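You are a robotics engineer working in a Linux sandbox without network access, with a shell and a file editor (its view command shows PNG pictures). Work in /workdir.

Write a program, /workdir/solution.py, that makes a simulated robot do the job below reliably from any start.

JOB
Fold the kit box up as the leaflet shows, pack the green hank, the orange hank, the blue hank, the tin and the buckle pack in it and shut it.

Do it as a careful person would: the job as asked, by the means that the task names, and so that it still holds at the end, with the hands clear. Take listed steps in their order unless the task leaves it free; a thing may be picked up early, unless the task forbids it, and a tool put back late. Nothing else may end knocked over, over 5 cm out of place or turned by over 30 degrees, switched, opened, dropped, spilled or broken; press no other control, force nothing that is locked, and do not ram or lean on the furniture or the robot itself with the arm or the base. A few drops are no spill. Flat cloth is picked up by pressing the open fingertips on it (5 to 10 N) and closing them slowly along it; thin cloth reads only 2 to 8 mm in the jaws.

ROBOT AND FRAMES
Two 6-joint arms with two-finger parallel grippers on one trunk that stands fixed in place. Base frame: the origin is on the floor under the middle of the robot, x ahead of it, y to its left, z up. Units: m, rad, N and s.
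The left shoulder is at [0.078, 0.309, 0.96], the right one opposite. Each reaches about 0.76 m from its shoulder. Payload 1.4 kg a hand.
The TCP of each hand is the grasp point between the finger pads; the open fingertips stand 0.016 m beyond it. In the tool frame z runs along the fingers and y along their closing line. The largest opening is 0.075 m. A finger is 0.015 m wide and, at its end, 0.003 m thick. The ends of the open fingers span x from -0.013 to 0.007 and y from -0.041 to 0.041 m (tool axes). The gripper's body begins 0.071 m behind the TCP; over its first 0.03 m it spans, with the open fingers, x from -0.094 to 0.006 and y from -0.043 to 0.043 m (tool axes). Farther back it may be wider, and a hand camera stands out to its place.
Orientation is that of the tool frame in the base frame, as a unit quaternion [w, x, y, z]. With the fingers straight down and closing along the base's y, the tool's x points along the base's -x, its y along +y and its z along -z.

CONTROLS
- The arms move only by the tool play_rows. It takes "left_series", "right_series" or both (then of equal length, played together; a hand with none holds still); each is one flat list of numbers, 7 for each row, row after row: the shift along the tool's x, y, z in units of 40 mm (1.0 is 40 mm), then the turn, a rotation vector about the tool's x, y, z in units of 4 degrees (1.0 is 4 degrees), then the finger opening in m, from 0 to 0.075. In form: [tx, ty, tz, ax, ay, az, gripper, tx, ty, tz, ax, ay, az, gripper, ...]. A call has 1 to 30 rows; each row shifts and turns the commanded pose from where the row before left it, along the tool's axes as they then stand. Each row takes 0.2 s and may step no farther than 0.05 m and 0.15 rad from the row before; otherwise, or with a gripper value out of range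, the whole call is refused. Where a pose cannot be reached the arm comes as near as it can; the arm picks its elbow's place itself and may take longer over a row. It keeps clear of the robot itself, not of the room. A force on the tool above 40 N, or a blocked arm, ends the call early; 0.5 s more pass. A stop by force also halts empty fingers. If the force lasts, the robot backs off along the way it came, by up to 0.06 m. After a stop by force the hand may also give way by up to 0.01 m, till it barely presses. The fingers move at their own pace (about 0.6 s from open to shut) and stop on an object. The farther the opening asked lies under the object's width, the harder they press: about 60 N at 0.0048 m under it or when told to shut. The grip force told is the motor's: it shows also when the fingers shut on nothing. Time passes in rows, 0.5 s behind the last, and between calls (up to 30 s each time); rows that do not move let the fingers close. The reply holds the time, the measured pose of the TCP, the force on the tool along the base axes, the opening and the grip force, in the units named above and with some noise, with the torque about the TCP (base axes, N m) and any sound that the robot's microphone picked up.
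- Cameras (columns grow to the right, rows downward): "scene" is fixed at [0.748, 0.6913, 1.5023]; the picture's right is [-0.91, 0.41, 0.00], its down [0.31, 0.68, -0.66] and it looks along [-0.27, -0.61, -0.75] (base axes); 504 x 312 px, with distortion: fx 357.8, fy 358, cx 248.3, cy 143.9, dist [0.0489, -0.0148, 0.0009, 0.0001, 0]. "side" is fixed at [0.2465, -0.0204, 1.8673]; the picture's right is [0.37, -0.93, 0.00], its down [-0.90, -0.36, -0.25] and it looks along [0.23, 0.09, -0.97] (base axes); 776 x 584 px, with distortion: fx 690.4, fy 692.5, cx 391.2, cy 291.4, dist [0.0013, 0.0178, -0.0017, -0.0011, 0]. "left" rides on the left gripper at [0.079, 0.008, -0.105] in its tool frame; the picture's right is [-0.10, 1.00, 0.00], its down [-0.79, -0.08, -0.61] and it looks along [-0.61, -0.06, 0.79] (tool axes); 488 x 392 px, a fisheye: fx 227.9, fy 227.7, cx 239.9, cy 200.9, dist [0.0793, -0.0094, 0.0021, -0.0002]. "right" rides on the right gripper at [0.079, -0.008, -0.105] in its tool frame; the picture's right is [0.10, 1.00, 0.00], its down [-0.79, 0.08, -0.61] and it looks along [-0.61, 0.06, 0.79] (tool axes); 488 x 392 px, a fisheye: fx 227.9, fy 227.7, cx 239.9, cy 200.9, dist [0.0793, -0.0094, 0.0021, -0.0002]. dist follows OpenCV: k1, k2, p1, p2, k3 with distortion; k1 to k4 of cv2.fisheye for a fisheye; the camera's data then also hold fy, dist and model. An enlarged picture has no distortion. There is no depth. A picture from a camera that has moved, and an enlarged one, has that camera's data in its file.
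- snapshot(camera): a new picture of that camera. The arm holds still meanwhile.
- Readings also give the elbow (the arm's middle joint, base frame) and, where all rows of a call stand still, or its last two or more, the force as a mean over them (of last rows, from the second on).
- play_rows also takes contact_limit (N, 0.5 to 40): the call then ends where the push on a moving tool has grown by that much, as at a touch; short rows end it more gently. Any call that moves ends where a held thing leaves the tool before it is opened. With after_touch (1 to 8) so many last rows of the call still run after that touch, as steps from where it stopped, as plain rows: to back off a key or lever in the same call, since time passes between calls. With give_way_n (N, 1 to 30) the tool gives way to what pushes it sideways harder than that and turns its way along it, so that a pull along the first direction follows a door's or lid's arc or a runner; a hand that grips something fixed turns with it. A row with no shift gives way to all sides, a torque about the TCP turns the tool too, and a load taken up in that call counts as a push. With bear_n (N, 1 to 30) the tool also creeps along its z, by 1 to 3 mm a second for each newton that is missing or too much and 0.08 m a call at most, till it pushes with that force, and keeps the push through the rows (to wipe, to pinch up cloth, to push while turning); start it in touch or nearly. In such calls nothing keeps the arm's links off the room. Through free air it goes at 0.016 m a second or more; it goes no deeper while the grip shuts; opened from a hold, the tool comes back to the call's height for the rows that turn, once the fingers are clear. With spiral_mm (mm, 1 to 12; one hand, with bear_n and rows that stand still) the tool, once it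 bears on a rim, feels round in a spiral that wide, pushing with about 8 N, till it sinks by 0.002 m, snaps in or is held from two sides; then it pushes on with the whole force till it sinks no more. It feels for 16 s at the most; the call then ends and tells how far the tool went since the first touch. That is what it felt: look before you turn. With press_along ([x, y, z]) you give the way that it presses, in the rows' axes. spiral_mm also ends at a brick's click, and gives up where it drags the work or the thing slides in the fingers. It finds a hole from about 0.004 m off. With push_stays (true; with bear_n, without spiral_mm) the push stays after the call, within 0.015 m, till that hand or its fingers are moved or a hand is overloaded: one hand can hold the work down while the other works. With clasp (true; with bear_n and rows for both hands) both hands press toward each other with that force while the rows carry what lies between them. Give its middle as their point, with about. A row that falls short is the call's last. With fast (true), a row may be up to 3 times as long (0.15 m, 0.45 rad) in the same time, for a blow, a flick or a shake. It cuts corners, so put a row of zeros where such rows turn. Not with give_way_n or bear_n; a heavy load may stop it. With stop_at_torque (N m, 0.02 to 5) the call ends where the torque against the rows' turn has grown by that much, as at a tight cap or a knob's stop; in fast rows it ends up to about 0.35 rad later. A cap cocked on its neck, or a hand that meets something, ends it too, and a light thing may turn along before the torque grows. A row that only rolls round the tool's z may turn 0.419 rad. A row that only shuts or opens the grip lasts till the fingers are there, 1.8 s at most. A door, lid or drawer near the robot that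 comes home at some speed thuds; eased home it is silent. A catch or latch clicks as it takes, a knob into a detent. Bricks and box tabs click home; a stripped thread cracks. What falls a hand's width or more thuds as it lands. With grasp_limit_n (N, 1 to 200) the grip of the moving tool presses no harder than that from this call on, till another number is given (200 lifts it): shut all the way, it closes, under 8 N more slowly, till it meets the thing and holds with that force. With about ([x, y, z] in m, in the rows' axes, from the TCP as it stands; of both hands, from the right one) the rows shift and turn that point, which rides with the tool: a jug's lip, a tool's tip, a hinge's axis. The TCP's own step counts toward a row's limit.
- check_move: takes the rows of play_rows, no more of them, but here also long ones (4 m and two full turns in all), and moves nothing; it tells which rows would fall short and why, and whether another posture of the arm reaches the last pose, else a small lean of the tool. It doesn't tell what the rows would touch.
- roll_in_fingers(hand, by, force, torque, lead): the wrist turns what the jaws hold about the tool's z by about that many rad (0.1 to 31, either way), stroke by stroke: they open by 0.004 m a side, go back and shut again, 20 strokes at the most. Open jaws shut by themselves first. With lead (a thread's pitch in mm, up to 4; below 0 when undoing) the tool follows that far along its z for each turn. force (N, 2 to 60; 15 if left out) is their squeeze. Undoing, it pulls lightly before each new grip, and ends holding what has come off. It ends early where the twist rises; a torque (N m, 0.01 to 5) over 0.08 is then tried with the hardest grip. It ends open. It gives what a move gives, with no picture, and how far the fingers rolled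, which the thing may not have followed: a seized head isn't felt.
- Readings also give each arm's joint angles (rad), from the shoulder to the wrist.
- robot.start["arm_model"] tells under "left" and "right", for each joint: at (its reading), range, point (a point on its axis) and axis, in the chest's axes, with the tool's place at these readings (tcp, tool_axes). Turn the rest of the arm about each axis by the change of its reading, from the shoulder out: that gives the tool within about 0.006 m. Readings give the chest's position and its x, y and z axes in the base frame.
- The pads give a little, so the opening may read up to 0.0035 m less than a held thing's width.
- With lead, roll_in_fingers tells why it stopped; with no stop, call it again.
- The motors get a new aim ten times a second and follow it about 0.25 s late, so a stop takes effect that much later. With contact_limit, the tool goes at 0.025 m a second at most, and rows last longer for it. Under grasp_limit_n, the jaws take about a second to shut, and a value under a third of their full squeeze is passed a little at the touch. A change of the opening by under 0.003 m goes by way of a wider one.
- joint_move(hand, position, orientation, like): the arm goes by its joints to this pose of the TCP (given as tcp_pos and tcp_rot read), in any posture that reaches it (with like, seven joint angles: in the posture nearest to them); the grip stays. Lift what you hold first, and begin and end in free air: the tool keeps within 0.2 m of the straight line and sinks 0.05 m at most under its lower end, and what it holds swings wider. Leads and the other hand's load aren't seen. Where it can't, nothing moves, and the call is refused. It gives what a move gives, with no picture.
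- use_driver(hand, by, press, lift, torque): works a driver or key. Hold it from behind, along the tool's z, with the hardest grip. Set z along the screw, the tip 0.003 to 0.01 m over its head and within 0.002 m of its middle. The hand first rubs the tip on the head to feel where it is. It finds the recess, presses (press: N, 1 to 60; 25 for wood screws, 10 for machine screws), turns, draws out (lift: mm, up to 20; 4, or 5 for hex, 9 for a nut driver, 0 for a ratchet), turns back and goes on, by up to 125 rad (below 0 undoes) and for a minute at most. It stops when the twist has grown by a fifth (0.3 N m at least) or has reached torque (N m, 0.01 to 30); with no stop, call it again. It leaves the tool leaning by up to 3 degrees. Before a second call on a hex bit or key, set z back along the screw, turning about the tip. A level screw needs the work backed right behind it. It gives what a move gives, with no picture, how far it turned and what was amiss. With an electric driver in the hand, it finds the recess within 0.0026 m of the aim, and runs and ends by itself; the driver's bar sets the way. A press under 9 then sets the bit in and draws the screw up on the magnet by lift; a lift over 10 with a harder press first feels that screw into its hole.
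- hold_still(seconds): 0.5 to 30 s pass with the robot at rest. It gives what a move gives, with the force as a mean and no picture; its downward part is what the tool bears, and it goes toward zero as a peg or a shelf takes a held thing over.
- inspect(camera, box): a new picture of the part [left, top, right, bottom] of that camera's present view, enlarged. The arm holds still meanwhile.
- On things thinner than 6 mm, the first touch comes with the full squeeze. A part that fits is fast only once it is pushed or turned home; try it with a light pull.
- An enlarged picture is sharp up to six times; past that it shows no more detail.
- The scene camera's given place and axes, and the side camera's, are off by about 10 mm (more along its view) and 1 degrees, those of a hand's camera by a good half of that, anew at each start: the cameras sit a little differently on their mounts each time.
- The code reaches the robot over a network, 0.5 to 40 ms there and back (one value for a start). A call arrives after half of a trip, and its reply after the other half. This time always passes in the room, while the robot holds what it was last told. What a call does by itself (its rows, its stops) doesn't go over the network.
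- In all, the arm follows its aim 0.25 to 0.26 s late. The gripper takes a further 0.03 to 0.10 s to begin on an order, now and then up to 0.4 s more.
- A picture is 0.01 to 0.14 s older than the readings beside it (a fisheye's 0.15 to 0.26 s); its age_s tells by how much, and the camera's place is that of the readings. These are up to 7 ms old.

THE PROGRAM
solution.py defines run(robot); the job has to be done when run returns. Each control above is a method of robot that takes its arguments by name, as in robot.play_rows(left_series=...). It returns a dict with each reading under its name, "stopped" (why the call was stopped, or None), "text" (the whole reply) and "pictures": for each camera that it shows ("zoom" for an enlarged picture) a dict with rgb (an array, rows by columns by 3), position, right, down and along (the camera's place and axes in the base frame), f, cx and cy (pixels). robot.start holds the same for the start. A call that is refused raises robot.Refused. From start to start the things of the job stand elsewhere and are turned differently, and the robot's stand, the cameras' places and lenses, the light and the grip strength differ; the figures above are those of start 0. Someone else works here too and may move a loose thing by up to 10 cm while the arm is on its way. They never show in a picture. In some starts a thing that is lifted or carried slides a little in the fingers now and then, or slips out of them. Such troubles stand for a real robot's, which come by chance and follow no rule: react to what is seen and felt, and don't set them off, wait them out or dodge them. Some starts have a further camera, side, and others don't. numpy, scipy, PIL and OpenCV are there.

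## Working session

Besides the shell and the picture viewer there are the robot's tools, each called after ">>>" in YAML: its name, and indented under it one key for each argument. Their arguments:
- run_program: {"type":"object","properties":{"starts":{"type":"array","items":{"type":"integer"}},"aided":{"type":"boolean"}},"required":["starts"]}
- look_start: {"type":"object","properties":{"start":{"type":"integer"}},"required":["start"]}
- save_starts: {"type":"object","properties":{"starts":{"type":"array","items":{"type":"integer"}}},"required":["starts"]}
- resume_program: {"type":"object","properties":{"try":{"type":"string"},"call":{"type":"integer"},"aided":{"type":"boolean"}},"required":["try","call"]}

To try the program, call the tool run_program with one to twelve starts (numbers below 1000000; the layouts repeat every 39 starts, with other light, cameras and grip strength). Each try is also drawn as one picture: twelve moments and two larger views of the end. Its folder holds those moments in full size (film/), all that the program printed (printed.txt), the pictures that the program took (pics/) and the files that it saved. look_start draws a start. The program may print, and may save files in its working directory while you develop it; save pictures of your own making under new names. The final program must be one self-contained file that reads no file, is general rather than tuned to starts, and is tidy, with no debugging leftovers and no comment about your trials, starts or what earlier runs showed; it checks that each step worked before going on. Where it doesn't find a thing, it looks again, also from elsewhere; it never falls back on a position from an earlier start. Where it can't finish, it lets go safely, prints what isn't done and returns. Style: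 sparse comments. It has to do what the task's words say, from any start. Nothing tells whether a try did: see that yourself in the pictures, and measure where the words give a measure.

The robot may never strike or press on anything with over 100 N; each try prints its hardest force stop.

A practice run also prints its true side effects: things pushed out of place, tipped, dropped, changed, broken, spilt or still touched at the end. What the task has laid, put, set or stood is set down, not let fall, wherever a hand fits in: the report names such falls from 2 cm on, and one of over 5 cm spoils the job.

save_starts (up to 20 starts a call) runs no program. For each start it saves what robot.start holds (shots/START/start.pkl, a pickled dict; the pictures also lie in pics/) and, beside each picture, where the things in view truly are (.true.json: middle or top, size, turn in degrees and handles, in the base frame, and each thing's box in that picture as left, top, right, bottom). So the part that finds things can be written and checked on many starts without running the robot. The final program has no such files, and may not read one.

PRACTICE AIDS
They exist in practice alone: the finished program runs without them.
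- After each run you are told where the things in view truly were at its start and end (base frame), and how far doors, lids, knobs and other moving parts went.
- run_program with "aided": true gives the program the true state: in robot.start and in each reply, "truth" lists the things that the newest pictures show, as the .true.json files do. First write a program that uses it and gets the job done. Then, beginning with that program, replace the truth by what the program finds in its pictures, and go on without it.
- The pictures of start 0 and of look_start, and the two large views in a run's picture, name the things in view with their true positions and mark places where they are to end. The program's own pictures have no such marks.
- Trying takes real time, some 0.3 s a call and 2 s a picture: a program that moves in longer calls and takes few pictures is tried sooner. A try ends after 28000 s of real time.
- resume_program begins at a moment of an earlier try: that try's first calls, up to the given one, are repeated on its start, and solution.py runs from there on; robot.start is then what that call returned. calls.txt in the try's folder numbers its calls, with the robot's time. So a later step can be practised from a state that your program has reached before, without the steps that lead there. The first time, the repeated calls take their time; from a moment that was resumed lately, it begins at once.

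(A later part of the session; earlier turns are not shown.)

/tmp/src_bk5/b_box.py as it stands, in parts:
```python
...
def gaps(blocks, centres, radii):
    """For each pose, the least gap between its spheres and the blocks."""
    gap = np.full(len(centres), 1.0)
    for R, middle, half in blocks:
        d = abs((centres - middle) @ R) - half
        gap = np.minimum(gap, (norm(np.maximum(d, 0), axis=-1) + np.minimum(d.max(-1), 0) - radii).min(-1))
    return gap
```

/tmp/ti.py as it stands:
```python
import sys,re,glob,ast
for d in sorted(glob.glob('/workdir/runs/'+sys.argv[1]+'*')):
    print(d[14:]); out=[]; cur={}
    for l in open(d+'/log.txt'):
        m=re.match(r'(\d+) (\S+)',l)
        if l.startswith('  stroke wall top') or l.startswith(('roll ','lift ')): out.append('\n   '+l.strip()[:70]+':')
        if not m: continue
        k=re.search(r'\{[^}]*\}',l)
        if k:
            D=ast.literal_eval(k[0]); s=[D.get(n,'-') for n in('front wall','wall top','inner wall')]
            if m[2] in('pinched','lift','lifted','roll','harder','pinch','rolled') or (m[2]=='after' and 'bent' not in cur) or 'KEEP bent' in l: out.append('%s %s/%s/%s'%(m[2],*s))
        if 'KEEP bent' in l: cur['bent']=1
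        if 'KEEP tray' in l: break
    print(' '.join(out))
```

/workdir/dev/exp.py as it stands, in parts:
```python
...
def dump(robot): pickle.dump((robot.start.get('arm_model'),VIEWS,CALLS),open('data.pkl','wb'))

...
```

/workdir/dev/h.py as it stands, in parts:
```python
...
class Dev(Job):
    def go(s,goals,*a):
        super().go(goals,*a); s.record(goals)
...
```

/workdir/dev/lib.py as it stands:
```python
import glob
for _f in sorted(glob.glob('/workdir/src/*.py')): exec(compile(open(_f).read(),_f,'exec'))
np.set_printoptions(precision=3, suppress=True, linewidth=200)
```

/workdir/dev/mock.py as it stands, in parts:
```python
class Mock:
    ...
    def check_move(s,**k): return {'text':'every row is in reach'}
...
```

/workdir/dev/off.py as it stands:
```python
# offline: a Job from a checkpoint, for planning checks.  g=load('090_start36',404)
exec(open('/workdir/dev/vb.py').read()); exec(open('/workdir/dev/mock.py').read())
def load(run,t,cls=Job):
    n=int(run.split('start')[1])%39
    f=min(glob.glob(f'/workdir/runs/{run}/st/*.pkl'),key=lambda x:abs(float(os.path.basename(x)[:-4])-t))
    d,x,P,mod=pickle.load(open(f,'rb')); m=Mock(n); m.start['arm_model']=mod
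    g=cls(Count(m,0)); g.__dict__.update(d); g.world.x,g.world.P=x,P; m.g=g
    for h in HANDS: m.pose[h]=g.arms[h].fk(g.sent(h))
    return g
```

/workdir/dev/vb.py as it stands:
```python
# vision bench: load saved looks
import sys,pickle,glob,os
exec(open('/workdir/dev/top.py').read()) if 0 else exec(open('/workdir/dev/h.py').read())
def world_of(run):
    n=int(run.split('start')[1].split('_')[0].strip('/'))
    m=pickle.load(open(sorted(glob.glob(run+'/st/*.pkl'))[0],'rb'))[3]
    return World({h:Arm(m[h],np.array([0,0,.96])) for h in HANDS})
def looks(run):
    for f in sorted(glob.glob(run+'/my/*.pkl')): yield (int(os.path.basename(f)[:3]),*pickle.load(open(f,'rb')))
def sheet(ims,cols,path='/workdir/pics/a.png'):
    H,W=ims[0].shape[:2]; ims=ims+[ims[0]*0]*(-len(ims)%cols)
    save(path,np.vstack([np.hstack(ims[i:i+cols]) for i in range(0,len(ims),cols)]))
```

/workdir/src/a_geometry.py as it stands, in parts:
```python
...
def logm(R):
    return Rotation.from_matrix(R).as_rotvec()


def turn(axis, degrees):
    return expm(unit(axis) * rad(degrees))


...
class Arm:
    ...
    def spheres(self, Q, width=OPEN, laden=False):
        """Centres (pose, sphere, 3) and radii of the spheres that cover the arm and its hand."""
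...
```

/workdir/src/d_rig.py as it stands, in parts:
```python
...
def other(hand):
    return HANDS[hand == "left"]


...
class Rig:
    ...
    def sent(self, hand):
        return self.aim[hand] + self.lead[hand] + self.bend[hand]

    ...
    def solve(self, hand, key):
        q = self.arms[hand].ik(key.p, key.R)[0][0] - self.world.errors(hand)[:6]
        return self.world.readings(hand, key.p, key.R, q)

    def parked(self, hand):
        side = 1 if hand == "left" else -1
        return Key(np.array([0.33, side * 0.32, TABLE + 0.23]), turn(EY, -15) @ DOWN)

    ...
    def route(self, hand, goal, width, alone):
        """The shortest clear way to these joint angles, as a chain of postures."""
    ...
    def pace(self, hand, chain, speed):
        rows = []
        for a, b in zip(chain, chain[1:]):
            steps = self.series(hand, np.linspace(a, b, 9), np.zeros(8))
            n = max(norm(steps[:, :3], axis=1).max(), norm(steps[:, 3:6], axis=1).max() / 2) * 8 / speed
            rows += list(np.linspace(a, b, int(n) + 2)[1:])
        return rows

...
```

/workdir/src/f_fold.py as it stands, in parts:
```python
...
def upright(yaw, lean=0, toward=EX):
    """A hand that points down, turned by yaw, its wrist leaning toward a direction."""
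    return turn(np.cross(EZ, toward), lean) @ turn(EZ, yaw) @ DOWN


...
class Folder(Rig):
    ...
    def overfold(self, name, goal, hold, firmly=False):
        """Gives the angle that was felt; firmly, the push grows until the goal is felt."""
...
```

```bash
cd /workdir; python3 dev/cl.py 096_start8/ 847 997 | cut -c1-230 | grep -v "^in tray\|^spot" | head -70; python3 /tmp/ti.py 096_start8 | cut -c1-200
```

```text
/workdir/runs/096_start8/
847 KEEP packed L tip -14 1 141 miss 3 -2 3 F 6 -6 1 w 74.6 g 0 R tip -55 -291 215 miss -1 1 -0 F 3 0 0 w 51.9 g 0 {} @407,-0.036,-4,0
lid right 0.14 0 0.46 0
855 hold L tip -3 340 112 miss 2 -4 2 F -2 -1 -1 w 0.0 g 44 R tip -2 -81 52 miss 2 1 5 F -0 -3 18 w 0.0 g 43 {} @407,-0.036,-4,0
861 pushed L tip 0 20 110 miss -0 6 -3 F 0 2 5 w 0.0 g 44 R tip -2 -81 52 miss 2 1 5 F 0 -3 19 w 0.0 g 43 {lid=48} @407,-0.036,-4,0
864 lower 152 L tip 1 18 88 miss -1 7 -3 F 0 0 4 w 0.0 g 44 R tip 0 -142 106 miss -0 2 -1 F 2 1 -2 w 0.0 g 43 {lid=63 B=90} @407,-0.036,-4,0
 look 143 right 0.87 {B=90 lid=63 flap=54} [407 -33 -3]
866 touch L tip 0 18 88 miss -1 7 -2 F 0 -0 4 w 0.0 g 44 R tip 1 -88 114 miss -1 1 -0 F -0 -2 3 w 0.0 g 43 {} @407,-0.036,-4,0
868 in L tip -1 14 85 miss 1 10 -1 F -3 4 2 w 0.0 g 44 R tip -5 -64 89 miss 5 -3 3 F 3 -4 1 w 0.0 g 42 {flap=80 lid=73 B=86} @406,-0.031,-5,0
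870 down L tip -1 12 78 miss 1 7 -7 F -2 5 8 w 0.0 g 44 R tip -4 -62 77 miss 4 -4 -14 F -2 -8 8 w 0.0 g 43 {lid=78} @407,-0.027,-4,0
871 tucked 176 L tip -0 11 60 miss 0 7 2 F 1 2 7 w 0.0 g 44 R tip -2 -68 71 miss 2 -2 -8 F -1 -0 2 w 0.0 g 43 {lid=87 flap=34 B=89} @407,-0.026,-4,0
874 pressed 177.4 L tip 0 12 58 miss -0 5 -3 F 0 -1 12 w 0.0 g 44 R tip 0 -140 104 miss -0 -0 1 F -0 1 -3 w 0.0 g 43 {flap=28 Rbe=90} @407,-0.026,-4,0
876 lower 156 L tip -1 24 80 miss 1 1 5 F 0 -1 -2 w 0.0 g 44 R tip 0 -140 104 miss -0 -0 1 F 1 1 -2 w 0.0 g 43 {lid=77 flap=44 B=86 Lbe=90 I=94} @407,-0.026,-4,0
 look 144 right 0.87 {B=85 lid=78 flap=52} [407 -27 -3]
878 touch L tip -1 17 80 miss 1 1 5 F -0 -1 -2 w 0.0 g 44 R tip -2 -89 94 miss 2 0 1 F 1 -1 2 w 0.0 g 43 {} @407,-0.026,-4,0
880 in L tip -2 13 83 miss 2 11 1 F 5 -2 -1 w 0.0 g 44 R tip -2 -56 77 miss 2 -9 -1 F -8 -4 1 w 0.0 g 43 {flap=65 lid=79} @407,-0.008,-4,0
881 down L tip -5 7 68 miss 5 13 4 F -3 1 4 w 0.0 g 44 R tip -1 -51 69 miss 1 -15 -6 F -1 -1 1 w 0.0 g 43 {lid=85 flap=52} @407,-0.006,-3,0
883 tucked 175 L tip -4 8 61 miss 4 10 0 F -3 0 8 w 0.0 g 44 R tip -2 -67 63 miss 2 -3 0 F 0 1 0 w 0.0 g 43 {lid=87 flap=36} @407,-0.006,-3,0
886 pressed 177.4 L tip -3 10 58 miss 3 7 -3 F -1 -1 12 w 0.0 g 44 R tip 0 -141 104 miss -0 1 1 F -0 1 -2 w 0.0 g 43 {flap=25 B=89} @407,-0.006,-3,0
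887 lower 156 L tip -5 23 80 miss 5 1 5 F -1 -0 -2 w 0.0 g 44 R tip 0 -141 104 miss -0 1 1 F -0 1 -2 w 0.0 g 43 {lid=79 flap=43 B=86} @407,-0.005,-3,0
 look 145 right 0.94 {B=88 flap=45} [407 -2 -3]
889 touch L tip -3 -1 80 miss 4 1 5 F -1 0 -2 w 0.0 g 44 R tip -0 -94 87 miss 0 1 2 F 2 0 2 w 0.0 g 43 {} @407,-0.005,-3,0
891 in L tip -3 11 83 miss 3 14 1 F 9 -4 -1 w 0.0 g 44 R tip 1 -54 71 miss -1 -12 -4 F -4 -4 1 w 0.0 g 43 {flap=58} @41,0.024,-3,0
892 down L tip -5 4 69 miss 5 16 3 F 0 1 3 w 0.0 g 44 R tip -1 -48 69 miss 1 -18 -6 F -4 -2 2 w 0.0 g 43 {flap=54 lid=84} @41,0.024,-3,0
893 tucked 175 L tip -4 6 62 miss 4 12 0 F 1 1 7 w 0.0 g 44 R tip -2 -67 62 miss 2 -3 1 F 0 0 -1 w 0.0 g 44 {flap=35 lid=88} @41,0.024,-3,0
896 pressed 177.6 L tip -3 9 57 miss 3 8 -3 F -1 -1 12 w 0.0 g 44 R tip 1 -140 103 miss -1 0 2 F 0 1 -1 w 0.0 g 43 {lid=90 flap=16 B=88} @41,0.024,-3,0
decide [(1.5), (2.63), (2.65)]
 look 146 right 0.95 {B=50 lid=52 flap=32} [411 26 -3]
904 done L tip -91 290 214 miss -0 -1 1 F 3 -0 1 w 0.0 g 44 R tip -1 -169 104 miss -1 0 1 F -0 1 -2 w 0.0 g 43 {lid=54} @41,0.024,-3,0
lid right 0.05 0 0.38 0
 look 147 left 0.87 {flap=30} [410 27 -3]
912 hold L tip -4 174 136 miss 3 1 4 F -4 0 -1 w 0.0 g 44 R tip -2 -79 53 miss 2 -1 4 F -2 -3 18 w 0.0 g 43 {flap=30} @41,0.024,-3,0
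916 pushed L tip -1 40 80 miss 1 -14 9 F -2 5 -1 w 0.0 g 44 R tip -2 -79 53 miss 2 -1 4 F -2 -3 18 w 0.0 g 43 {lid=60 flap=43 B=90 Rbe=95} @41,0.024,-3,0
919 lower 154 L tip -0 28 81 miss 0 -3 4 F -0 1 2 w 0.0 g 44 R tip -1 -141 104 miss 1 1 1 F 2 2 -1 w 0.0 g 43 {lid=69 flap=40 B=86 Lbe=95} @41,0.02,-3,0
 look 149 right 0.93 {B=90 lid=66} [410 27 -3]
921 touch L tip -0 28 81 miss 0 -3 5 F -1 2 2 w 0.0 g 44 R tip 0 -91 120 miss -0 -0 -0 F 3 0 2 w 0.0 g 43 {} @41,0.02,-3,0
923 in L tip -1 13 82 miss 1 11 2 F 0 1 2 w 0.0 g 44 R tip -0 -56 91 miss 0 -12 -2 F -5 -3 1 w 0.0 g 43 {flap=42 lid=78} @413,0.042,-3,0
926 down L tip -3 6 66 miss 3 13 6 F -0 0 3 w 0.0 g 44 R tip 2 -46 73 miss -2 -20 -10 F 1 -1 2 w 0.0 g 43 {lid=87} @413,0.043,-3,0
927 tucked 176 L tip -3 7 60 miss 3 10 2 F 0 1 7 w 0.0 g 44 R tip -2 -65 63 miss 2 -5 -0 F 1 1 1 w 0.0 g 44 {lid=90 flap=24 B=88} @413,0.043,-3,0
930 pressed 178.6 L tip -2 10 56 miss 2 7 -1 F 0 -1 11 w 0.0 g 44 R tip 0 -140 103 miss -0 0 2 F 0 -0 -2 w 0.0 g 44 {flap=9} @413,0.043,-3,0
932 lower 158 L tip -2 20 80 miss 2 5 5 F 2 -1 -1 w 0.0 g 44 R tip 0 -140 104 miss -0 0 1 F 1 3 -2 w 0.0 g 44 {lid=79 flap=28 B=86} @412,0.045,-3,0
 look 150 right 0.93 {B=88 lid=77} [412 48 -3]
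934 touch L tip -3 -1 80 miss 2 5 5 F 1 -2 -1 w 0.0 g 44 R tip -0 -96 92 miss 0 1 3 F 1 -0 2 w 0.0 g 43 {} @412,0.045,-3,0
936 in L tip -4 10 82 miss 4 14 2 F 4 -1 -2 w 0.0 g 44 R tip 1 -51 72 miss -1 -15 -6 F -8 -5 2 w 0.0 g 43 {flap=41 lid=82} @416,0.078,-3,0
937 down L tip -5 5 68 miss 5 14 3 F -1 2 2 w 0.0 g 44 R tip 2 -45 73 miss -2 -21 -10 F -7 -3 2 w 0.0 g 43 {flap=39 lid=86} @416,0.079,-3,0
938 tucked 176 L tip -5 8 60 miss 5 10 2 F 0 0 7 w 0.0 g 44 R tip -1 -65 64 miss 1 -5 -1 F 2 1 -1 w 0.0 g 43 {flap=19 lid=90} @416,0.079,-3,0
941 pressed 178.5 L tip -4 9 56 miss 4 8 -2 F -2 -1 13 w 0.0 g 44 R tip -0 -141 102 miss 0 1 3 F 4 2 -1 w 0.0 g 43 {flap=6} @416,0.079,-3,0
943 lower 157 L tip -4 19 81 miss 4 5 4 F -1 -1 -2 w 0.0 g 44 R tip -0 -141 102 miss 0 1 3 F 4 0 -1 w 0.0 g 43 {lid=81 flap=25} @416,0.079,-3,0
 look 151 right 0.95 {B=86 lid=81 flap=25} [414 81 -3]
945 touch L tip -4 -14 81 miss 4 5 4 F -1 -1 -2 w 0.0 g 44 R tip -1 -95 93 miss 1 1 1 F 4 0 1 w 0.0 g 43 {} @416,0.079,-3,0
947 in L tip -3 10 83 miss 3 14 1 F 4 -2 -1 w 0.0 g 44 R tip 2 -50 75 miss -2 -16 -8 F -4 -3 2 w 0.0 g 44 {flap=37} @422,0.114,-3,0
948 down L tip -5 4 68 miss 5 15 4 F -4 3 3 w 0.0 g 45 R tip 4 -44 75 miss -4 -22 -12 F -0 -2 1 w 0.0 g 43 {lid=86} @422,0.114,-3,0
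950 tucked 176 L tip -5 7 60 miss 5 11 2 F -2 0 7 w 0.0 g 44 R tip 1 -65 65 miss -1 -5 -2 F 3 1 -1 w 0.0 g 43 {flap=18 lid=90} @422,0.114,-3,0
952 pressed 178.2 L tip -4 9 57 miss 4 8 -2 F 1 -1 13 w 0.0 g 44 R tip -1 -141 102 miss 1 1 3 F 2 1 -2 w 0.0 g 43 {flap=6} @422,0.114,-3,0
decide [(1.52), (2.6), (2.62)]
 look 152 right 0.89 {F=91 B=50 lid=55 flap=21} [421 117 -3]
960 done L tip -97 197 212 miss 1 1 3 F 2 0 1 w 0.0 g 44 R tip -7 -178 102 miss 1 2 3 F 2 2 -1 w 0.0 g 43 {flap=22 lid=55} @422,0.114,-3,0
slide left 0.16308261513740038 ('left side', 0, 1, 0) [ 0.4  -0.04  0.052]
973 slid L tip -114 -161 35 miss -0 -7 -2 F 3 -2 -0 w 2.6 g 36 {Lbe=90 B=32 lid=80} @403,-0.039,3,0
 look 154 left 0.94 {T=87} [404 -37 3]
975 placed L tip -104 -2 87 miss -1 -1 1 F -1 0 -3 w 40.2 g 0 {lid=55 B=46} @404,-0.039,3,0
lid right 0.15 0 0.43 0
 look 155 left 0.69 {flap=99} [404 57 3]
lid right 0.35 30 0.43 30
 look 156 left 0.64 {} [404 68 3]
 look 157 right 0.37 {} [404 68 3]
TROUBLE shut the lid the box is not as expected
 look 158 right 0.86 {F=88 T=95 I=93 B=30 lid=35 flap=112 Lfe=87 Rbe=98 Rw=102} [404 -25 5]
lid right 0.12 0 0.51 0
 look 159 left 0.87 {I=95} [404 -25 5]
096_start8

   stroke wall top flip -1 lean 0 tilt 34 along 0 pin 9.5 shut 7.1: after -1/4/7 after -1/4/18 after -1/4/24 after -1/4/33 KEEP -1/4/33 
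   lift right (0, 1, 0, 52): pinched 2/8/41 lift 82/2/12 lifted 40/5/27 
   roll right (-55, 1, 0, 55) 1.52: roll 92/21/78 harder 92/21/78 pinch 92/17/69 rolled 51/8/46 
   roll right (-55, 1, 0, 55) 1.51: rolled 51/8/47 
   roll right (-55, 1, 15, 55) 2.04: rolled 52/8/48 
   roll right (-55, 1, -15, 55) 2.04: rolled 51/8/49 
   roll right (-55, 1, 0, 65) 2.03: roll 92/17/84 harder 92/17/84 pinch 91/17/73 rolled 52/8/51 
   roll right (-55, 1, -28, 55) 2.73: roll 91/10/99 pinch 91/39/129 rolled 52/17/70 
   roll right (-55, 1, 15, 55) 2.14: rolled 52/12/70 
   roll right (-55, 1, 0, 55) 2.07: roll 68/-7/111 rolled 50/2/69 
   roll right (-55, 1, -28, 55) 2.96: roll 90/18/116 pinch 91/56/123 rolled 90/87/92
```

```bash
cd /workdir; python3 dev/cl.py 096_start8/ 346 543 | cut -c1-200 | head -64; for n in 2 13 26; do python3 /tmp/ti.py 096_start$n | tail -n 3| cut -c1-170 | grep -v "^096"; grep -h " roll [LR] " runs/096_start$n/log.txt | cut -c1-80; done
```

```text
/workdir/runs/096_start8/
346 ear left L tip 90 92 83 miss -1 1 2 F -0 -0 -2 w 44.1 g 0 {Rbe=96 Rs=85} @406,-0.036,1,0
346 KEEP right back ear L tip 90 92 83 miss -1 1 2 F -0 -0 -2 w 44.1 g 0 R tip -3 -112 1 miss 3 -0 2 F 0 1 18 w 0.1 g 41 {} @406,-0.036,1,0
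 look 70 left 0.94 {Lbe=96} [406 -33 1]
 look 71 right 0.99 {Rbe=100} [406 -34 1]
lift right (0, 1, 0, 52)
361 pinched L tip -51 22 -3 miss 5 -6 6 F 0 2 22 w 0.0 g 44 R tip -3 -158 26 miss 3 -1 0 F -1 -0 2 w 2.4 g 35 {I=41} @406,-0.036,1,0
365 lift L tip -51 22 -3 miss 5 -6 6 F 0 0 21 w 0.0 g 44 R tip -3 -83 89 miss 3 4 2 F -5 -6 -1 w 2.4 g 36 {I=12 T=2 F=82} @406,-0.036,1,0
 look 72 right 0.69 {F=39 T=6 I=27} [407 -34 1]
368 lifted R tip -1 -150 119 miss -0 -0 -1 F -1 1 -2 w 49.9 g 0 {I=27 T=5 F=40} @406,-0.036,1,0
368 KEEP lifted L tip -51 22 -3 miss 5 -6 6 F 1 -1 21 w 0.0 g 44 R tip -1 -150 119 miss -0 -0 -1 F -1 1 -2 w 49.9 g 0 {} @406,-0.036,1,0
roll right (-55, 1, 0, 55) 1.52
376 roll R tip -56 -63 47 miss 1 -4 -12 F -4 -11 13 w 36.2 g 3 {Lfe=119 T=21 I=78 F=92 Rfe=118} @406,-0.036,1,0
377 harder R tip -56 -62 47 miss 1 -6 -12 F -3 -18 17 w 36.5 g 5 {} @406,-0.036,1,0
380 pinch R tip -54 -76 60 miss -1 -2 -36 F -1 -4 23 w 0.0 g 44 {Lfe=113 T=17 I=69 Rfe=114} @406,-0.036,1,0
decide [(2.85)]
 look 75 right 0.99 {F=51 T=8 I=46} [405 -34 1]
385 rolled R tip 13 -107 125 miss 0 -3 -1 F -6 -3 -2 w 75.0 g 0 {I=46 T=8 Lfe=95 F=51 Rfe=95} @406,-0.036,1,0
 look 76 right 0.55 {} [406 -34 1]
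roll right (-55, 1, 0, 55) 1.51
WHY ['', 'stopped in row 15 (right hand): the held thing left the tool; the commanded pose is now the measured one']
stopped 
393 stop L tip -42 13 6 miss -0 0 -0 F 1 -0 1 w 0.0 g 45 R tip -56 -65 49 miss -0 0 0 F 1 0 0 w 35.6 g 2 {Lfe=97 T=15 I=88 F=90 Rfe=97} @406,-0.036,1,0
decide [(2.88)]
403 rolled R tip 13 -115 122 miss 0 2 2 F -0 1 1 w 74.1 g 0 {I=47 T=8 Lbe=92 F=51 Rfe=95 Lfe=95} @405,-0.033,1,0
roll right (-55, 1, 15, 55) 2.04
WHY ['', 'stopped in row 15 (right hand): the held thing left the tool; the commanded pose is now the measured one']
stopped 
416 stop L tip 0 44 6 miss -0 0 0 F 0 2 1 w 0.0 g 45 R tip -59 -68 52 miss -0 -0 -0 F 1 -1 3 w 36.0 g 1 {T=16 I=88 F=85} @403,-0.032,-1,0
decide [(2.9)]
 look 80 right 0.99 {T=6 I=49} [403 -19 -1]
426 rolled R tip 17 -117 123 miss -0 -4 1 F -0 -1 2 w 74.7 g 0 {I=48 T=8 F=52} @404,-0.022,-1,0
 look 81 left 0.77 {Lbe=92} [403 -19 -1]
 look 82 right 0.76 {T=8} [405 -19 -1]
roll right (-55, 1, -15, 55) 2.04
WHY ['', 'stopped in row 15 (right hand): the held thing left the tool; the commanded pose is now the measured one']
stopped 
439 stop L tip -49 25 4 miss 0 0 -0 F 2 -1 0 w 0.0 g 44 R tip -57 -67 53 miss 0 -0 -0 F 0 -3 5 w 35.5 g 2 {Lfe=99 T=13 I=83 F=91 Rfe=100} @404,-0.02,-1,0
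decide [(2.89)]
450 rolled R tip 13 -114 122 miss 0 -1 2 F -6 -2 -0 w 74.8 g 0 {I=49 T=8 F=51 Rfe=95 Lfe=95} @405,-0.017,-1,0
 look 84 left 0.95 {Lbe=98} [404 -14 -1]
 look 85 right 0.68 {} [405 -13 -1]
roll right (-55, 1, 0, 65) 2.03
462 roll R tip -55 -64 47 miss 0 -4 -11 F -4 -12 12 w 35.9 g 4 {Lfe=112 T=17 I=84 F=92 Ls=84} @405,-0.017,-1,0
464 harder R tip -55 -62 47 miss 0 -5 -11 F -1 -17 17 w 36.2 g 5 {} @405,-0.017,-1,0
466 pinch R tip -53 -75 60 miss -2 -3 -36 F -2 -5 22 w 0.0 g 45 {Lfe=107 I=73} @405,-0.016,-2,0
decide [(2.86)]
 look 86 right 0.98 {I=51} [404 -13 -1]
471 rolled R tip 13 -107 123 miss 1 -3 1 F -6 -3 0 w 75.0 g 0 {I=51 T=8 F=52} @405,-0.016,-2,0
roll right (-55, 1, -28, 55) 2.73
479 roll R tip -56 -64 44 miss 1 -4 -9 F -7 -15 16 w 37.7 g 31 {Lfe=104 T=10 I=99 F=91} @405,-0.016,-2,0
481 pinch R tip -54 -77 39 miss -1 -1 -15 F -5 -5 18 w 10.2 g 58 {Lfe=90 T=39 I=129 Ls=89 Rs=89} @405,-0.016,-2,0
decide [(2.72)]
 look 88 right 0.89 {T=15 I=74} [407 -12 -2]
487 rolled R tip 8 -108 122 miss 1 -2 3 F -9 -5 -1 w 75.1 g 0 {I=70 T=17 Rs=86 F=52 Rfe=88} @405,-0.016,-2,0
 look 89 right 0.72 {T=11 I=78} [407 -12 -1]
roll right (-55, 1, 15, 55) 2.14
WHY ['', 'stopped in row 14 (right hand): the held thing left the tool; the commanded pose is now the measured one']
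stopped 
494 stop L tip -2 42 8 miss -0 -0 0 F -2 1 2 w 0.2 g 44 R tip -55 -70 41 miss -0 0 -0 F 2 -1 2 w 36.9 g 7 {Lfe=93 T=22 I=99 F=82} @404,-0.014,-2,0
decide [(2.88)]
 look 90 right 0.99 {I=73 Ls=89} [410 -17 2]
503 rolled R tip 1 -106 123 miss 2 0 1 F -5 -1 0 w 74.6 g 0 {I=70 T=12 B=2 F=52} @411,-0.02,1,0
 look 91 left 0.82 {I=71} [410 -17 1]
   stroke wall top flip -1 lean 0 tilt 34 along 0 pin 9.5 shut 7.1: after -1/6/4 after -1/5/14 after -1/5/18 after -/7/21 after -1/5/22 after -1/5/23 KEEP -1/5/23 
   lift right (-25, 1, -15, 52): pinched 2/13/35 lift 81/5/12 lifted 39/8/22 
   roll right (-55, 1, 0, 55) 1.31: roll 91/28/80 pinch 91/49/126 rolled 90/86/93
371 roll R tip -55 -64 43 | miss 0 -4 -8 | F -1 -8 10 | w 35.9 g 3 {'left front 
   stroke wall top flip 1 lean 0 tilt 34 along 0 pin 9.5 shut 7.1: after -/5/7 after -1/4/20 after -1/4/27 after -1/4/32 KEEP -1/4/32 
   lift left (25, -1, 15, 52): pinched 2/8/41 lift 82/3/13 lifted 40/4/26 
   roll left (55, -1, 0, 55) 0.82: roll 91/20/88 pinch 91/43/128 rolled 90/87/92
363 roll L tip 56 -66 45 | miss -1 -1 -9 | F 5 -11 11 | w 34.2 g 5 stops so far:
   stroke wall top flip -1 lean 0 tilt 34 along 0 pin 9.5 shut 7.1: after -1/6/4 after -1/5/14 after -1/5/18 after -/7/21 after -1/5/22 after -1/5/23 KEEP -1/5/23 
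   lift right (-25, 1, -15, 52): pinched 2/13/35 lift 81/5/12 lifted 39/8/22 
   roll right (-55, 1, 0, 55) 1.31: roll 91/28/80 pinch 91/49/126 rolled 90/86/93
436 roll R tip -56 -64 44 | miss 1 -4 -8 | F -2 -10 11 | w 34.0 g 10 stops so fa
```

```bash
cd /workdir; grep -n "^table" runs/096_start26/log.txt | cut -c1-300; python3 dev/cl.py 096_start26/ 44 100 | cut -c1-200 | head -20;  python3 dev/cl.py 096_start26/ 178 200 | cut -c1-240 | head -14; python3 dev/cl.py 096_start26/ 458 620 | cut -c1-240 | head -64
```

```text
7:table [ 0.169 -0.435  0.9    0.567] leaflet [0.546 0.057] 10 home [0.365 0.    0.157] [('gree', 0.96, 0.327, -0.295), ('oran', 0.89, 0.331, -0.395), ('blue', 0.69, 0.189, 0.427), ('buck', 1.0, 0.325, 0.445), ('tin', 0.73, 0.493, -0.219)]
/workdir/runs/096_start26/
48 gripped R tip -3 -166 -0 miss 3 1 4 F 2 1 22 w 51.2 g 16 {T=3} @31,0.034,9,0
 look 11 right 1.00 {I=19} [298 35 9]
54 after R tip 1 -174 82 miss -1 1 1 F 0 2 -2 w 75.0 g 0 {I=18 T=5} @31,0.034,9,0
 stroke inner wall flip -1 lean 0 tilt 48 along 0 pin 3.0 shut 4.0
61 gripped L tip -1 -164 1 miss 1 -1 3 F -3 3 21 w 51.6 g 16 {} @31,0.034,9,0
WHY ["left hand out of reach, approached as far as the arm can: row 5 (row 5: the arm would meet the robot's body; short by 0.013 m and 0.14 rad)", '', 'stopped in row 6 (left hand): the arm was block
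stopped 
64 stop L tip -4 -162 24 miss 0 -0 0 F 1 0 2 w 44.9 g 0 R tip -19 -359 211 miss 0 -0 0 F -0 1 0 w 75.0 g 0 {I=21 T=8 F=1} @309,0.036,8,0
 look 13 left 0.97 {I=25} [297 34 8]
72 after L tip -3 -162 24 miss 2 -5 12 F 1 -1 -1 w 64.7 g 0 {} @309,0.036,8,0
 look 14 right 0.98 {I=27} [296 36 8]
 stroke inner wall flip -1 lean 0 tilt 41 along 1 pin 3.0 shut 4.0
80 gripped R tip 17 -165 -0 miss 5 1 4 F 0 -1 22 w 49.1 g 14 {T=3 F=-2} @31,0.036,8,0
 look 15 right 1.00 {I=25} [296 37 8]
86 after R tip 21 -175 80 miss 2 -0 2 F -0 -1 -2 w 74.7 g 0 {T=5} @31,0.036,8,0
 stroke inner wall flip -1 lean -20 tilt 27 along -1 pin 3.0 shut 4.0
92 gripped R tip -23 -164 0 miss 1 1 4 F 0 -1 22 w 48.6 g 10 {I=24} @31,0.036,8,0
 look 17 right 0.98 {T=1} [296 37 9]
98 after R tip -20 -175 82 miss -3 0 1 F 1 0 -2 w 74.8 g 0 {} @31,0.036,8,0
/workdir/runs/096_start26/
180 after L tip 143 55 82 miss -1 -2 1 F -1 0 -3 w 0.0 g 40 {Rbe=-37 Rs=93} @361,0.018,8,0
180 KEEP right side L tip 143 55 82 miss -1 -2 1 F -1 0 -3 w 0.0 g 40 R tip -62 1 -0 miss 8 -2 3 F -2 -0 19 w 0.0 g 45 {} @361,0.018,8,0
 look 31 left 0.98 {Rfe=-38} [348 19 9]
WHY ["left hand out of reach, approached as far as the arm can: row 2 (row 2: the arm would meet the robot's body; short by 0.005 m and 0.0 rad)", '']
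stopped an arm fell short of its aim
184 stop L tip -126 7 14 miss 0 -0 -0 F -2 7 2 w 74.6 g 0 R tip -60 -334 216 miss -4 1 -1 F 4 -0 1 w 0.0 g 45 {} @361,0.017,8,0
WHY ["left hand out of reach, approached as far as the arm can: row 5 (row 5: the arm would meet the robot's body; short by 0.027 m and 0.017 rad)", '']
TROUBLE raise the left side an arm fell short of its aim
WHY ["left hand out of reach, approached as far as the arm can: row 5 (row 5: the arm would meet the robot's body; short by 0.028 m and 0.017 rad)", '']
 stroke left side flip -1 lean -20 tilt 20 along 0 pin 15.0 shut 12.0
200 gripped L tip -126 -3 1 miss 5 3 1 F -2 0 24 w 62.9 g 9 {} @359,0.017,8,0
 look 34 left 0.99 {Ls=7} [346 18 9]
/workdir/runs/096_start26/
458 rolled R tip 18 -111 129 miss -6 1 -5 F 2 1 2 w 74.9 g 0 {} @383,0.003,12,0
458 KEEP tray L tip -5 71 1 miss 7 -4 2 F -1 0 20 w 0.0 g 46 R tip 18 -111 129 miss -6 1 -5 F 2 1 2 w 74.9 g 0 {} @383,0.003,12,0
TROUBLE raise the left wing no way to reach the left wing
slide left 0.13330647055057307 ('left side', 0, 1, 0) [ 0.4  -0.04  0.157]
 look 87 left 0.80 {Ls=91} [371 2 12]
470 slid L tip -82 -42 35 miss 1 -1 -2 F -3 5 0 w 2.3 g 36 {} @411,-0.042,9,0
 look 88 left 0.75 {Lbe=112} [398 -41 9]
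472 placed L tip -98 -1 88 miss -1 1 0 F 1 -2 -2 w 40.1 g 0 {} @411,-0.042,9,0
 look 89 left 0.96 {Rs=91} [397 -42 9]
 stroke left wing flip -1 lean -20 tilt 34 along 0 pin 23.0 shut 17.3
479 gripped L tip -110 227 0 miss 2 0 1 F -2 -1 22 w 65.3 g 12 {} @409,-0.042,9,0
 look 90 left 0.93 {Lw=37} [395 -42 9]
486 after L tip -107 226 81 miss 1 1 2 F 1 -4 -2 w 75.1 g 0 {} @408,-0.043,9,0
detour ['right', 'left']
TROUBLE raise the left wing the robot is in its own way
WHY ["left hand out of reach, approached as far as the arm can: row 9 (row 9: the arm would meet the robot's body; short by 0.006 m and 0.052 rad)", '']
TROUBLE raise the left wing an arm fell short of its aim
 look 91 right 0.99 {T=86 Lbe=114 Lw=4 Rbe=96} [396 -43 9]
 stroke left wing flip -1 lean -20 tilt 34 along 0 pin 23.0 shut 17.3
520 gripped L tip -110 229 0 miss 2 -2 1 F -3 2 24 w 66.2 g 9 {} @406,-0.043,9,0
 look 93 left 1.00 {Lw=2} [393 -43 10]
527 after L tip -106 227 83 miss 2 1 -1 F 1 -2 -1 w 74.3 g 0 {} @405,-0.044,10,0
 stroke left wing flip -1 lean -20 tilt 34 along 0 pin 23.0 shut 17.2
533 gripped L tip -110 228 0 miss 3 -1 1 F -1 2 24 w 65.0 g 10 {} @403,-0.044,10,0
 look 95 left 1.00 {Lw=6} [390 -44 11]
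539 after L tip -104 228 83 miss -1 -0 0 F 1 -3 -1 w 74.9 g 0 {Lw=3} @402,-0.045,10,0
slide left 0.14981095186189328 ('left side', 0, 1, 0) [ 0.4  -0.04  0.157]
 look 96 left 0.84 {T=82} [389 -44 10]
547 slid L tip -91 7 33 miss 2 -3 0 F -3 5 1 w 2.3 g 36 {} @409,-0.041,9,0
 look 97 left 0.86 {T=78} [398 -40 10]
549 placed L tip -98 1 86 miss -1 -0 2 F -0 -1 -2 w 40.0 g 0 {} @409,-0.041,9,0
 stroke left wing flip -1 lean 0 tilt 34 along -1 pin 23.1 shut 17.3
556 gripped L tip -110 207 -1 miss 3 -2 2 F -2 -1 22 w 66.0 g 14 {} @408,-0.041,9,0
 look 99 left 0.99 {Lw=22} [396 -41 10]
563 after L tip -108 206 82 miss -0 -1 0 F -1 0 -2 w 75.1 g 0 {Lw=18} @407,-0.042,9,0
detour ['right', 'left']
TROUBLE raise the left wing the robot is in its own way
detour ['right', 'left']
TROUBLE raise the left wing the robot is in its own way
detour ['right', 'left']
TROUBLE raise the left wing the robot is in its own way
detour ['right', 'left']
TROUBLE raise the left wing the robot is in its own way
WHY ["left hand out of reach, approached as far as the arm can: row 10 (row 10: the arm would meet the robot's body; short by 0.008 m and 0.052 rad)", '']
TROUBLE raise the left wing an arm fell short of its aim
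 look 100 right 0.99 {T=75 Lfe=83 Lbe=118 Lw=18} [396 -43 10]
GAVE UP could not raise the left wing
615 end L tip -1 367 214 miss 1 0 0 F 3 -2 3 w 74.6 g 0 R tip -107 -265 214 miss 0 2 0 F 3 -0 1 w 74.7 g 0 {} @407,-0.042,9,0
```

```bash
cd /workdir; ls runs/*/probe.pkl; grep -l "probe" dev/*.py runs/06[23]*/*.py 2>/dev/null; ls runs/063_start*/ | head -20; python3 - <<'E'
import pickle,glob
for f in glob.glob('/workdir/runs/*/probe.pkl')[:1]:
    d=pickle.load(open(f,'rb')); print(type(d),len(d)); 
    for x in (d[:400:60] if isinstance(d,list) else d): print(str(x)[:600])
E
grep -n "def hand_spheres" -A22 src/*.py; grep -n "def spheres" -A18 src/*.py
```

```text
runs/023_start0/probe.pkl
runs/063_start0/probe.pkl
runs/063_start1/probe.pkl
runs/063_start10/probe.pkl
runs/063_start2/probe.pkl
runs/063_start3/probe.pkl
runs/063_start4/probe.pkl
dev/t4.py
runs/063_start0/solution.py
runs/063_start1/solution.py
runs/063_start10/solution.py
runs/063_start2/solution.py
runs/063_start3/solution.py
runs/063_start4/solution.py
runs/063_start0/:
calls.txt
film
film.png
log.txt
pics
printed.txt
probe.pkl
solution.py

runs/063_start1/:
calls.txt
film
film.png
log.txt
pics
printed.txt
probe.pkl
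solution.py

src/a_geometry.py:85:def hand_spheres(width):
src/a_geometry.py-86-    """Centre and radius of the spheres that cover a hand, in its tool frame."""
src/a_geometry.py-87-    rows = [(x, y, -90, 27) for x in (-70, -18) for y in (-29, 29)]
src/a_geometry.py-88-    rows += [(-45, 0, -125, 36), (81, 0, -108, 26), (50, 0, -115, 14), (20, 0, -120, 12)]
src/a_geometry.py-89-    for x, y, z, r in ((-38, 12, -56, 17), (-10, 11, -45, 15), (-8, 5, -20, 12), (-4, 2, -3, 9), (-3, 1.5, 10, 6)):
src/a_geometry.py-90-        rows += [(x, side * (width * 500 + y), z, r) for side in (-1, 1)]
src/a_geometry.py-91-    return mm(rows)
src/a_geometry.py-92-
src/a_geometry.py-93-
src/a_geometry.py-94-class Arm:
src/a_geometry.py-95-    """Kinematics of one arm as its motors read."""
src/a_geometry.py-96-
src/a_geometry.py-97-    def __init__(self, model, chest):
src/a_geometry.py-98-        self.q0 = np.array(model["at"])[JOINTS]
src/a_geometry.py-99-        self.limits = np.array(model["range"])[JOINTS]
src/a_geometry.py-100-        self.points = np.array(model["point"])[JOINTS] + chest
src/a_geometry.py-101-        self.axes = unit(np.array(model["axis"])[JOINTS])
src/a_geometry.py-102-        self.p = np.array(model["tcp"]) + chest
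src/a_geometry.py-103-        u, _, v = np.linalg.svd(np.array(model["tool_axes"]).T)
src/a_geometry.py-104-        self.R = u @ v
src/a_geometry.py-105-        P, A = self.points, self.axes
src/a_geometry.py-106-        self.out = unit(np.cross(A[1], EZ))
src/a_geometry.py-107-        self.wrist = P[5] + A[5] * (A[5] @ (P[4] - P[5]))
src/a_geometry.py:171:    def spheres(self, Q, width=OPEN, laden=False):
src/a_geometry.py-172-        """Centres (pose, sphere, 3) and radii of the spheres that cover the arm and its hand."""
src/a_geometry.py-173-        Q = np.reshape(Q, (-1, 6)) - self.q0
src/a_geometry.py-174-        R, t, links = np.eye(3), np.zeros(3), []
src/a_geometry.py-175-        for point, axis, angles in zip(self.points, self.axes, Q.T):
src/a_geometry.py-176-            E = turns(axis, angles)
src/a_geometry.py-177-            t, R = t + (R @ (point - E @ point)[..., None])[..., 0], R @ E
src/a_geometry.py-178-            links.append((R, t))
src/a_geometry.py-179-        hand = np.vstack([hand_spheres(width), mm([(x, 0, 4, 14) for x in (-33, 0, 33)])[:3 * laden]])
src/a_geometry.py-180-        parts = self.body + [(5, self.p + self.R @ s[:3], s[3]) for s in hand]
src/a_geometry.py-181-        return np.stack([links[k][0] @ c + links[k][1] for k, c, _ in parts], 1), np.array([r for *_, r in parts])
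src/a_geometry.py-182-
src/a_geometry.py-183-
src/a_geometry.py-184-def project(camera, points):
src/a_geometry.py-185-    view = np.array([camera["right"], camera["down"], camera["along"]])
src/a_geometry.py-186-    x, y, z = np.moveaxis((np.asarray(points, float) - camera["position"]) @ view.T, -1, 0)
src/a_geometry.py-187-    k = camera.get("dist")
src/a_geometry.py-188-    if camera.get("model") == "fisheye":
src/a_geometry.py-189-        r = np.hypot(x, y) + 1e-12Traceback (most recent call last):
  File "<stdin>", line 3, in <module>
ModuleNotFoundError: No module named 'base'
```

```bash
cd /workdir; cat runs/063_start0/solution.py | cut -c1-220; sed -n 107,170p src/a_geometry.py; python3 - <<'E'
import pickle,glob
d=pickle.load(open('/workdir/runs/063_start0/probe.pkl','rb')); print(type(d),len(d)); 
for x in d[:400:60]: print(str(x)[:500])
E
```

```text
exec(open('/workdir/dev/h.py').read())
import re
def run(robot):
    t0=time.time(); log('wall start',t0)
    g=Dev(robot); rng=np.random.default_rng(int(abs(robot.start['left_tcp_pos'][0])*1e4)); out=[]
    def probe(h,P,R):
        poses=[g.arms[h].fk(g.sent(h))]+[(p,R) for p in P]
        rows=np.array([[*(A.T@(b-a)/.04),*(logm(A.T@B)/rad(4)),g.width[h]] for (a,A),(b,B) in zip(poses,poses[1:])]).round(5)
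        try: t=robot.check_move(**{h+'_series':rows.ravel().tolist()})['text']
        except robot.Refused as e: t='refused '+str(e)
        return t
    def rot(): return upright(rng.uniform(0,360),rng.uniform(0,45),turn(EZ,rng.uniform(0,360))@EX)
    g.go({'left':Key(np.array([.35,.45,.95]),DOWN,0.),'right':Key(np.array([.42,-.15,.85]),DOWN,0.)})
    n=0
    while n<40:
        R=rot(); p=np.array([.42,rng.uniform(-.2,.1),rng.uniform(.75,.84)]); X=p-np.outer(np.arange(0,.3,.004),EX)
        Q,room=g.arms['right'].ik(X,[R]*len(X)); c,r=g.arms['right'].spheres(Q,0.); gap=gaps(TRUNK,c[:,FOREARM:],r[FOREARM:])
        k=np.flatnonzero(gap<.06)
        if not len(k) or k[0]<1 or k[0]+24>len(X) or room[:k[0]+20].min()<.05: continue
        idx=[0]+list(range(k[0],k[0]+24)); t=probe('right',X[idx],R); n+=1
        out.append(('trunk',Q[idx],None,t))
    for j in range(4):
        while True:
            R=rot(); p=np.array([.43,-.1,.8]); q,room=g.arms['right'].ik(p,R)
            if room[0]>.2 and g.clearance('right',q,0.,[TABLE_TOP])[0]>.03: break
        g.go({'left':Key(np.array([.42,.3,.9]),DOWN,0.),'right':Key(p,R,0.)}); n=0
        while n<14:
            R=rot(); p=np.array([rng.uniform(.36,.5),.3,rng.uniform(.76,.92)]); X=p-np.outer(np.arange(0,.45,.004),EY)
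            Q,room=g.arms['left'].ik(X,[R]*len(X)); gap=g.apart(Q,g.sent('right'),(0.,0.)); k=np.flatnonzero(gap<.06)
            if not len(k) or k[0]<1 or k[0]+24>len(X) or room[:k[0]+20].min()<.05: continue
            idx=[0]+list(range(k[0],k[0]+24)); t=probe('left',X[idx],R); n+=1
            out.append(('arm',Q[idx],(g.sent('right'),g.q['right']),t))
    pickle.dump(out,open('probe.pkl','wb')); log('wall probes',time.time()); g.wait(20); log('wall end',time.time())
        self.wrist = P[5] + A[5] * (A[5] @ (P[4] - P[5]))
        fore = unit(P[3] - P[2])
        bow = P[2] + 0.06 * turn(A[1], -76) @ fore
        nose = unit(P[4] - self.wrist)
        self.body = [(1, P[1] + (P[2] - P[1]) * s, 0.042) for s in (0.3, 0.55, 0.8)]
        self.body += [(2, P[2], 0.055), (2, bow, 0.055)]
        self.body += [(2, bow + (P[3] - bow) * s, 0.038) for s in (0.25, 0.45, 0.65)]
        self.body += [(2, P[3] - fore * 0.028 + np.cross(fore, A[1]) * 0.045, 0.04), (2, P[3], 0.047)]
        self.body += [(3, self.wrist + nose * 0.068, 0.035), (3, (P[3] + self.wrist) / 2 + nose * 0.05, 0.034),
                      (4, self.wrist, 0.038)]

    def fk(self, q, full=False):
        R, t, P, A = np.eye(3), np.zeros(3), [], []
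        for point, axis, angle in zip(self.points, self.axes, q - self.q0):
            P.append(R @ point + t)
            A.append(R @ axis)
            E = expm(axis * angle)
            t, R = t + R @ (point - E @ point), R @ E
        pose = R @ self.p + t, R @ self.R
        return (*pose, np.array(P), np.array(A)) if full else pose

    def jacobian(self, q):
        p, R, P, A = self.fk(q, True)
        return p, R, np.vstack([np.cross(A, p - P).T, A.T])

    def ik(self, p, R):
        """Joint angles for many poses, and how far each stays inside the joints' ranges (rad)."""
        p, R = np.reshape(p, (-1, 3)), np.reshape(R, (-1, 3, 3))
        P, A = self.points, self.axes
        wrist = p + R @ (self.R.T @ (self.wrist - self.p)) - P[0]
        swing = wrap(np.arctan2(wrist[:, 1], wrist[:, 0]) - np.arctan2(self.out[1], self.out[0]))
        back = turns(EZ, -swing)
        M = back @ R @ self.R.T

        def flat(v):
            return v @ self.out + 1j * v[..., 2]

        z = M @ A[5]
        side = A[1] @ np.cross(A[4], A[5])
        d5 = (np.arcsin(np.clip(z @ A[1], -1, 1)) - np.arcsin(A[1] @ A[5])) * np.sign(side)
        E5 = turns(A[4], d5)
        pitch = -np.angle(flat(z) / flat(E5 @ A[5]))
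        rest = (turns(A[1], pitch) @ E5).transpose(0, 2, 1) @ M @ A[4]
        d6 = np.arctan2(np.cross(A[4], rest) @ A[5], rest @ A[4])
        goal = flat(np.einsum("nij,nj->ni", back, wrist) + P[0] - P[1]) - flat(self.wrist - P[3]) * np.exp(-1j * pitch)
        upper, fore = flat(P[2] - P[1]), flat(P[3] - P[2])
        cos = (abs(goal) ** 2 - abs(upper) ** 2 - abs(fore) ** 2) / (2 * abs(upper) * abs(fore))
        d3 = np.arccos(cos.clip(-1, 1)) + np.angle(fore / upper)
        d2 = -np.angle(goal / (upper + fore * np.exp(-1j * d3)))
        middle = self.limits.mean(1)
        q = middle + wrap(self.q0 + np.c_[swing * A[0][2], d2, d3, pitch - d2 - d3, d5, d6] - middle)
        room = np.minimum(q - self.limits[:, 0], self.limits[:, 1] - q).min(1)
        return q, np.minimum(room, np.where(cos < 1, np.arccos(cos.clip(-1, 1)), 1 - cos) - 0.3)

    def refine(self, p, R, q):
        for _ in range(20):
            a, B, J = self.jacobian(q)
            miss = np.r_[p - a, 0.2 * logm(R @ B.T)]
            if norm(miss) < 5e-5:
                break
            J[3:] *= 0.2
            q = q + J.T @ np.linalg.solve(J @ J.T + 1e-4 * np.eye(6), miss)
        return q

<class 'list'> 96
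('trunk', array([[ 0.43439735,  0.65304321,  1.99408794,  0.078716  ,  1.36229281,
         1.34209564],
       [ 0.57176513,  0.4463622 ,  2.39531991, -0.13861325,  1.41928435,
         1.46915346],
       [ 0.57918559,  0.43850211,  2.41031905, -0.14676647,  1.4224389 ,
         1.47594602],
       [ 0.58677835,  0.43069707,  2.42518673, -0.15484391,  1.42567366,
         1.48288967],
       [ 0.59454858,  0.42294699,  2.43992251, -0.1628441 ,  1.42899117,
         1.48998882],
       [ 0.6025
('arm', array([[ 0.35412037,  0.39352615,  2.19865511,  0.3307636 ,  2.17659304,
        -1.81739123],
       [ 0.44550383,  0.44072833,  2.11888985,  0.42670475,  2.19359582,
        -1.70749912],
       [ 0.45642071,  0.44722671,  2.10794003,  0.4389188 ,  2.19524191,
        -1.6942052 ],
       [ 0.46722179,  0.45385063,  2.09677715,  0.45117278,  2.19678785,
        -1.68102203],
       [ 0.47790643,  0.4605981 ,  2.08540224,  0.46346445,  2.19823576,
        -1.66795274],
       [ 0.488474
```

```bash
cd /workdir; cat > /tmp/b1.py <<'E'
exec(open('/workdir/dev/off.py').read())
d=pickle.load(open('/workdir/runs/063_start0/probe.pkl','rb')); print(d[0][3][:900]); print(d[45][3][:500])
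LOG=open('/dev/null','w')
g=load('096_start26',458); v,x,P,T,_=pickle.load(open('/workdir/runs/096_start26/my/090.pkl','rb')); g.world.x=x
for h in HANDS: g.push[h]=np.zeros(6); g.bend[h]=np.zeros(6); g.aim[h]=g.solve(h,g.parked(h))
g.aim['left']=v['q']
class X(Exception): pass
def travel(goals,speed,checked=True):
    for h,k in goals.items():
        print(h,k.p.round(3),'z',k.R[:,2].round(2),'x',k.R[:,0].round(2))
        chain=g.route(h,g.solve(h,k),0,False); Q=np.array(g.pace(h,chain,1.6)); c,r=g.arms[h].spheres(Q,0.)
        G=np.array([[gaps([b],c[:,i:i+1],r[i:i+1]) for i in range(len(r))] for b in TRUNK]) # block, sphere, row
        G=G[:,FOREARM:]
        for j in range(len(Q)):
            b,i=np.unravel_index(G[:,:,j].argmin(),G.shape[:2]); print('  ',j,'gap %.3f'%G[b,i,j],'block',b,'sphere',i+FOREARM,c[j,i+FOREARM].round(3),r[i+FOREARM])
    raise X
g.travel=travel
try: g.overfold('left wing',172,25)
except X: pass
E
python3 /tmp/b1.py
```

```text
every row is in reach
left hand would fall short: row 19, 20, 21, 22, 23, 24, 25 (row 19: the arm would meet the other arm; short by 0.006 m and 0.0 rad; no clear posture reaches the last pose from here; it does with the tool turned by [0.175, -0.192, 0.017] rad about the base axes)
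right [0.33  0.102 0.827] z [ 0.    0.5  -0.87] x [-0.87 -0.43 -0.25]
   0 gap 0.099 block 1 sphere 18 [ 0.26  -0.289  1.039] 0.026
   1 gap 0.121 block 1 sphere 18 [ 0.282 -0.258  1.026] 0.026
   2 gap 0.139 block 1 sphere 18 [ 0.299 -0.222  1.012] 0.026
   3 gap 0.144 block 0 sphere 18 [ 0.31  -0.182  0.996] 0.026
   4 gap 0.142 block 0 sphere 18 [ 0.315 -0.141  0.979] 0.026
   5 gap 0.134 block 0 sphere 18 [ 0.313 -0.098  0.961] 0.026
   6 gap 0.121 block 0 sphere 18 [ 0.303 -0.055  0.942] 0.026
   7 gap 0.103 block 0 sphere 18 [ 0.287 -0.014  0.921] 0.026
   8 gap 0.079 block 0 sphere 18 [0.263 0.024 0.9  ] 0.026
left [0.204 0.179 0.807] z [-0.5   0.   -0.87] x [-0.43 -0.87  0.25]
   0 gap 0.073 block 0 sphere 15 [0.258 0.112 0.919] 0.027
   1 gap 0.072 block 0 sphere 15 [0.257 0.117 0.92 ] 0.027
   2 gap 0.061 block 0 sphere 18 [0.229 0.208 0.97 ] 0.026
   3 gap 0.050 block 0 sphere 18 [0.212 0.202 0.973] 0.026
   4 gap 0.043 block 0 sphere 18 [0.198 0.192 0.976] 0.026
   5 gap 0.039 block 0 sphere 18 [0.189 0.18  0.977] 0.026
   6 gap 0.038 block 0 sphere 18 [0.184 0.166 0.978] 0.026
   7 gap 0.037 block 0 sphere 18 [0.184 0.152 0.978] 0.026
   8 gap 0.038 block 0 sphere 18 [0.188 0.138 0.976] 0.026
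   9 gap 0.040 block 0 sphere 18 [0.197 0.126 0.973] 0.026
   10 gap 0.045 block 0 sphere 18 [0.209 0.116 0.969] 0.026
   11 gap 0.048 block 0 sphere 30 [0.212 0.18  0.838] 0.006
   12 gap 0.034 block 0 sphere 18 [0.218 0.109 0.921] 0.026
```

```bash
cd /workdir; cat > solution.py <<'E'
exec(open('/workdir/dev/h.py').read())
def run(robot):
    g=Dev(robot); seed=int(abs(robot.start['left_tcp_pos'][0])*1e4); rng=np.random.default_rng(seed); out=[]
    for h,sg in (('left',1),('right',-1)):
        g.go({h:Key(np.array([.42,.15*sg,.95]),DOWN,0.),other(h):Key(np.array([.3,-.5*sg,1.]),DOWN,0.)}); n=0
        while n<150:
            R=upright(rng.uniform(0,360) if rng.random()<.5 else rng.normal(0,45),rng.uniform(0,50),turn(EZ,rng.uniform(0,360))@EX)
            p=np.array([.36,sg*rng.uniform(-.15,.45),rng.uniform(.745,.98)]); X=p-np.outer(np.arange(0,.3,.005),EX)
            Q,room=g.arms[h].ik(X,[R]*len(X)); c,r=g.arms[h].spheres(Q,0.); near=(c[:,FOREARM:,0]-r[FOREARM:]).min(1)
            k=np.flatnonzero(near<.21)
            if not len(k) or k[0]<1 or k[0]+20>len(X) or room[:k[0]+14].min()<.03: continue
            idx=[0]+[i for i in range(k[0],min(len(X),k[0]+28)) if room[:i+1].min()>.02]
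            w=rng.choice([0,.075])
            poses=[g.arms[h].fk(g.sent(h))]+[(p,R) for p in X[idx]]
            rows=np.array([[*(A.T@(b-a)/.04),*(logm(A.T@B)/rad(4)),w] for (a,A),(b,B) in zip(poses,poses[1:])]).round(5)
            try: t=robot.check_move(**{h+'_series':rows.ravel().tolist()})['text']
            except robot.Refused as e: t='refused '+str(e)
            n+=1; out.append((h,Q[idx],w,t))
    pickle.dump((robot.start['arm_model'],robot.start['chest position'],robot.start['chest axes'],out),open('probe.pkl','wb'))
E
```

```text
(no output)
```

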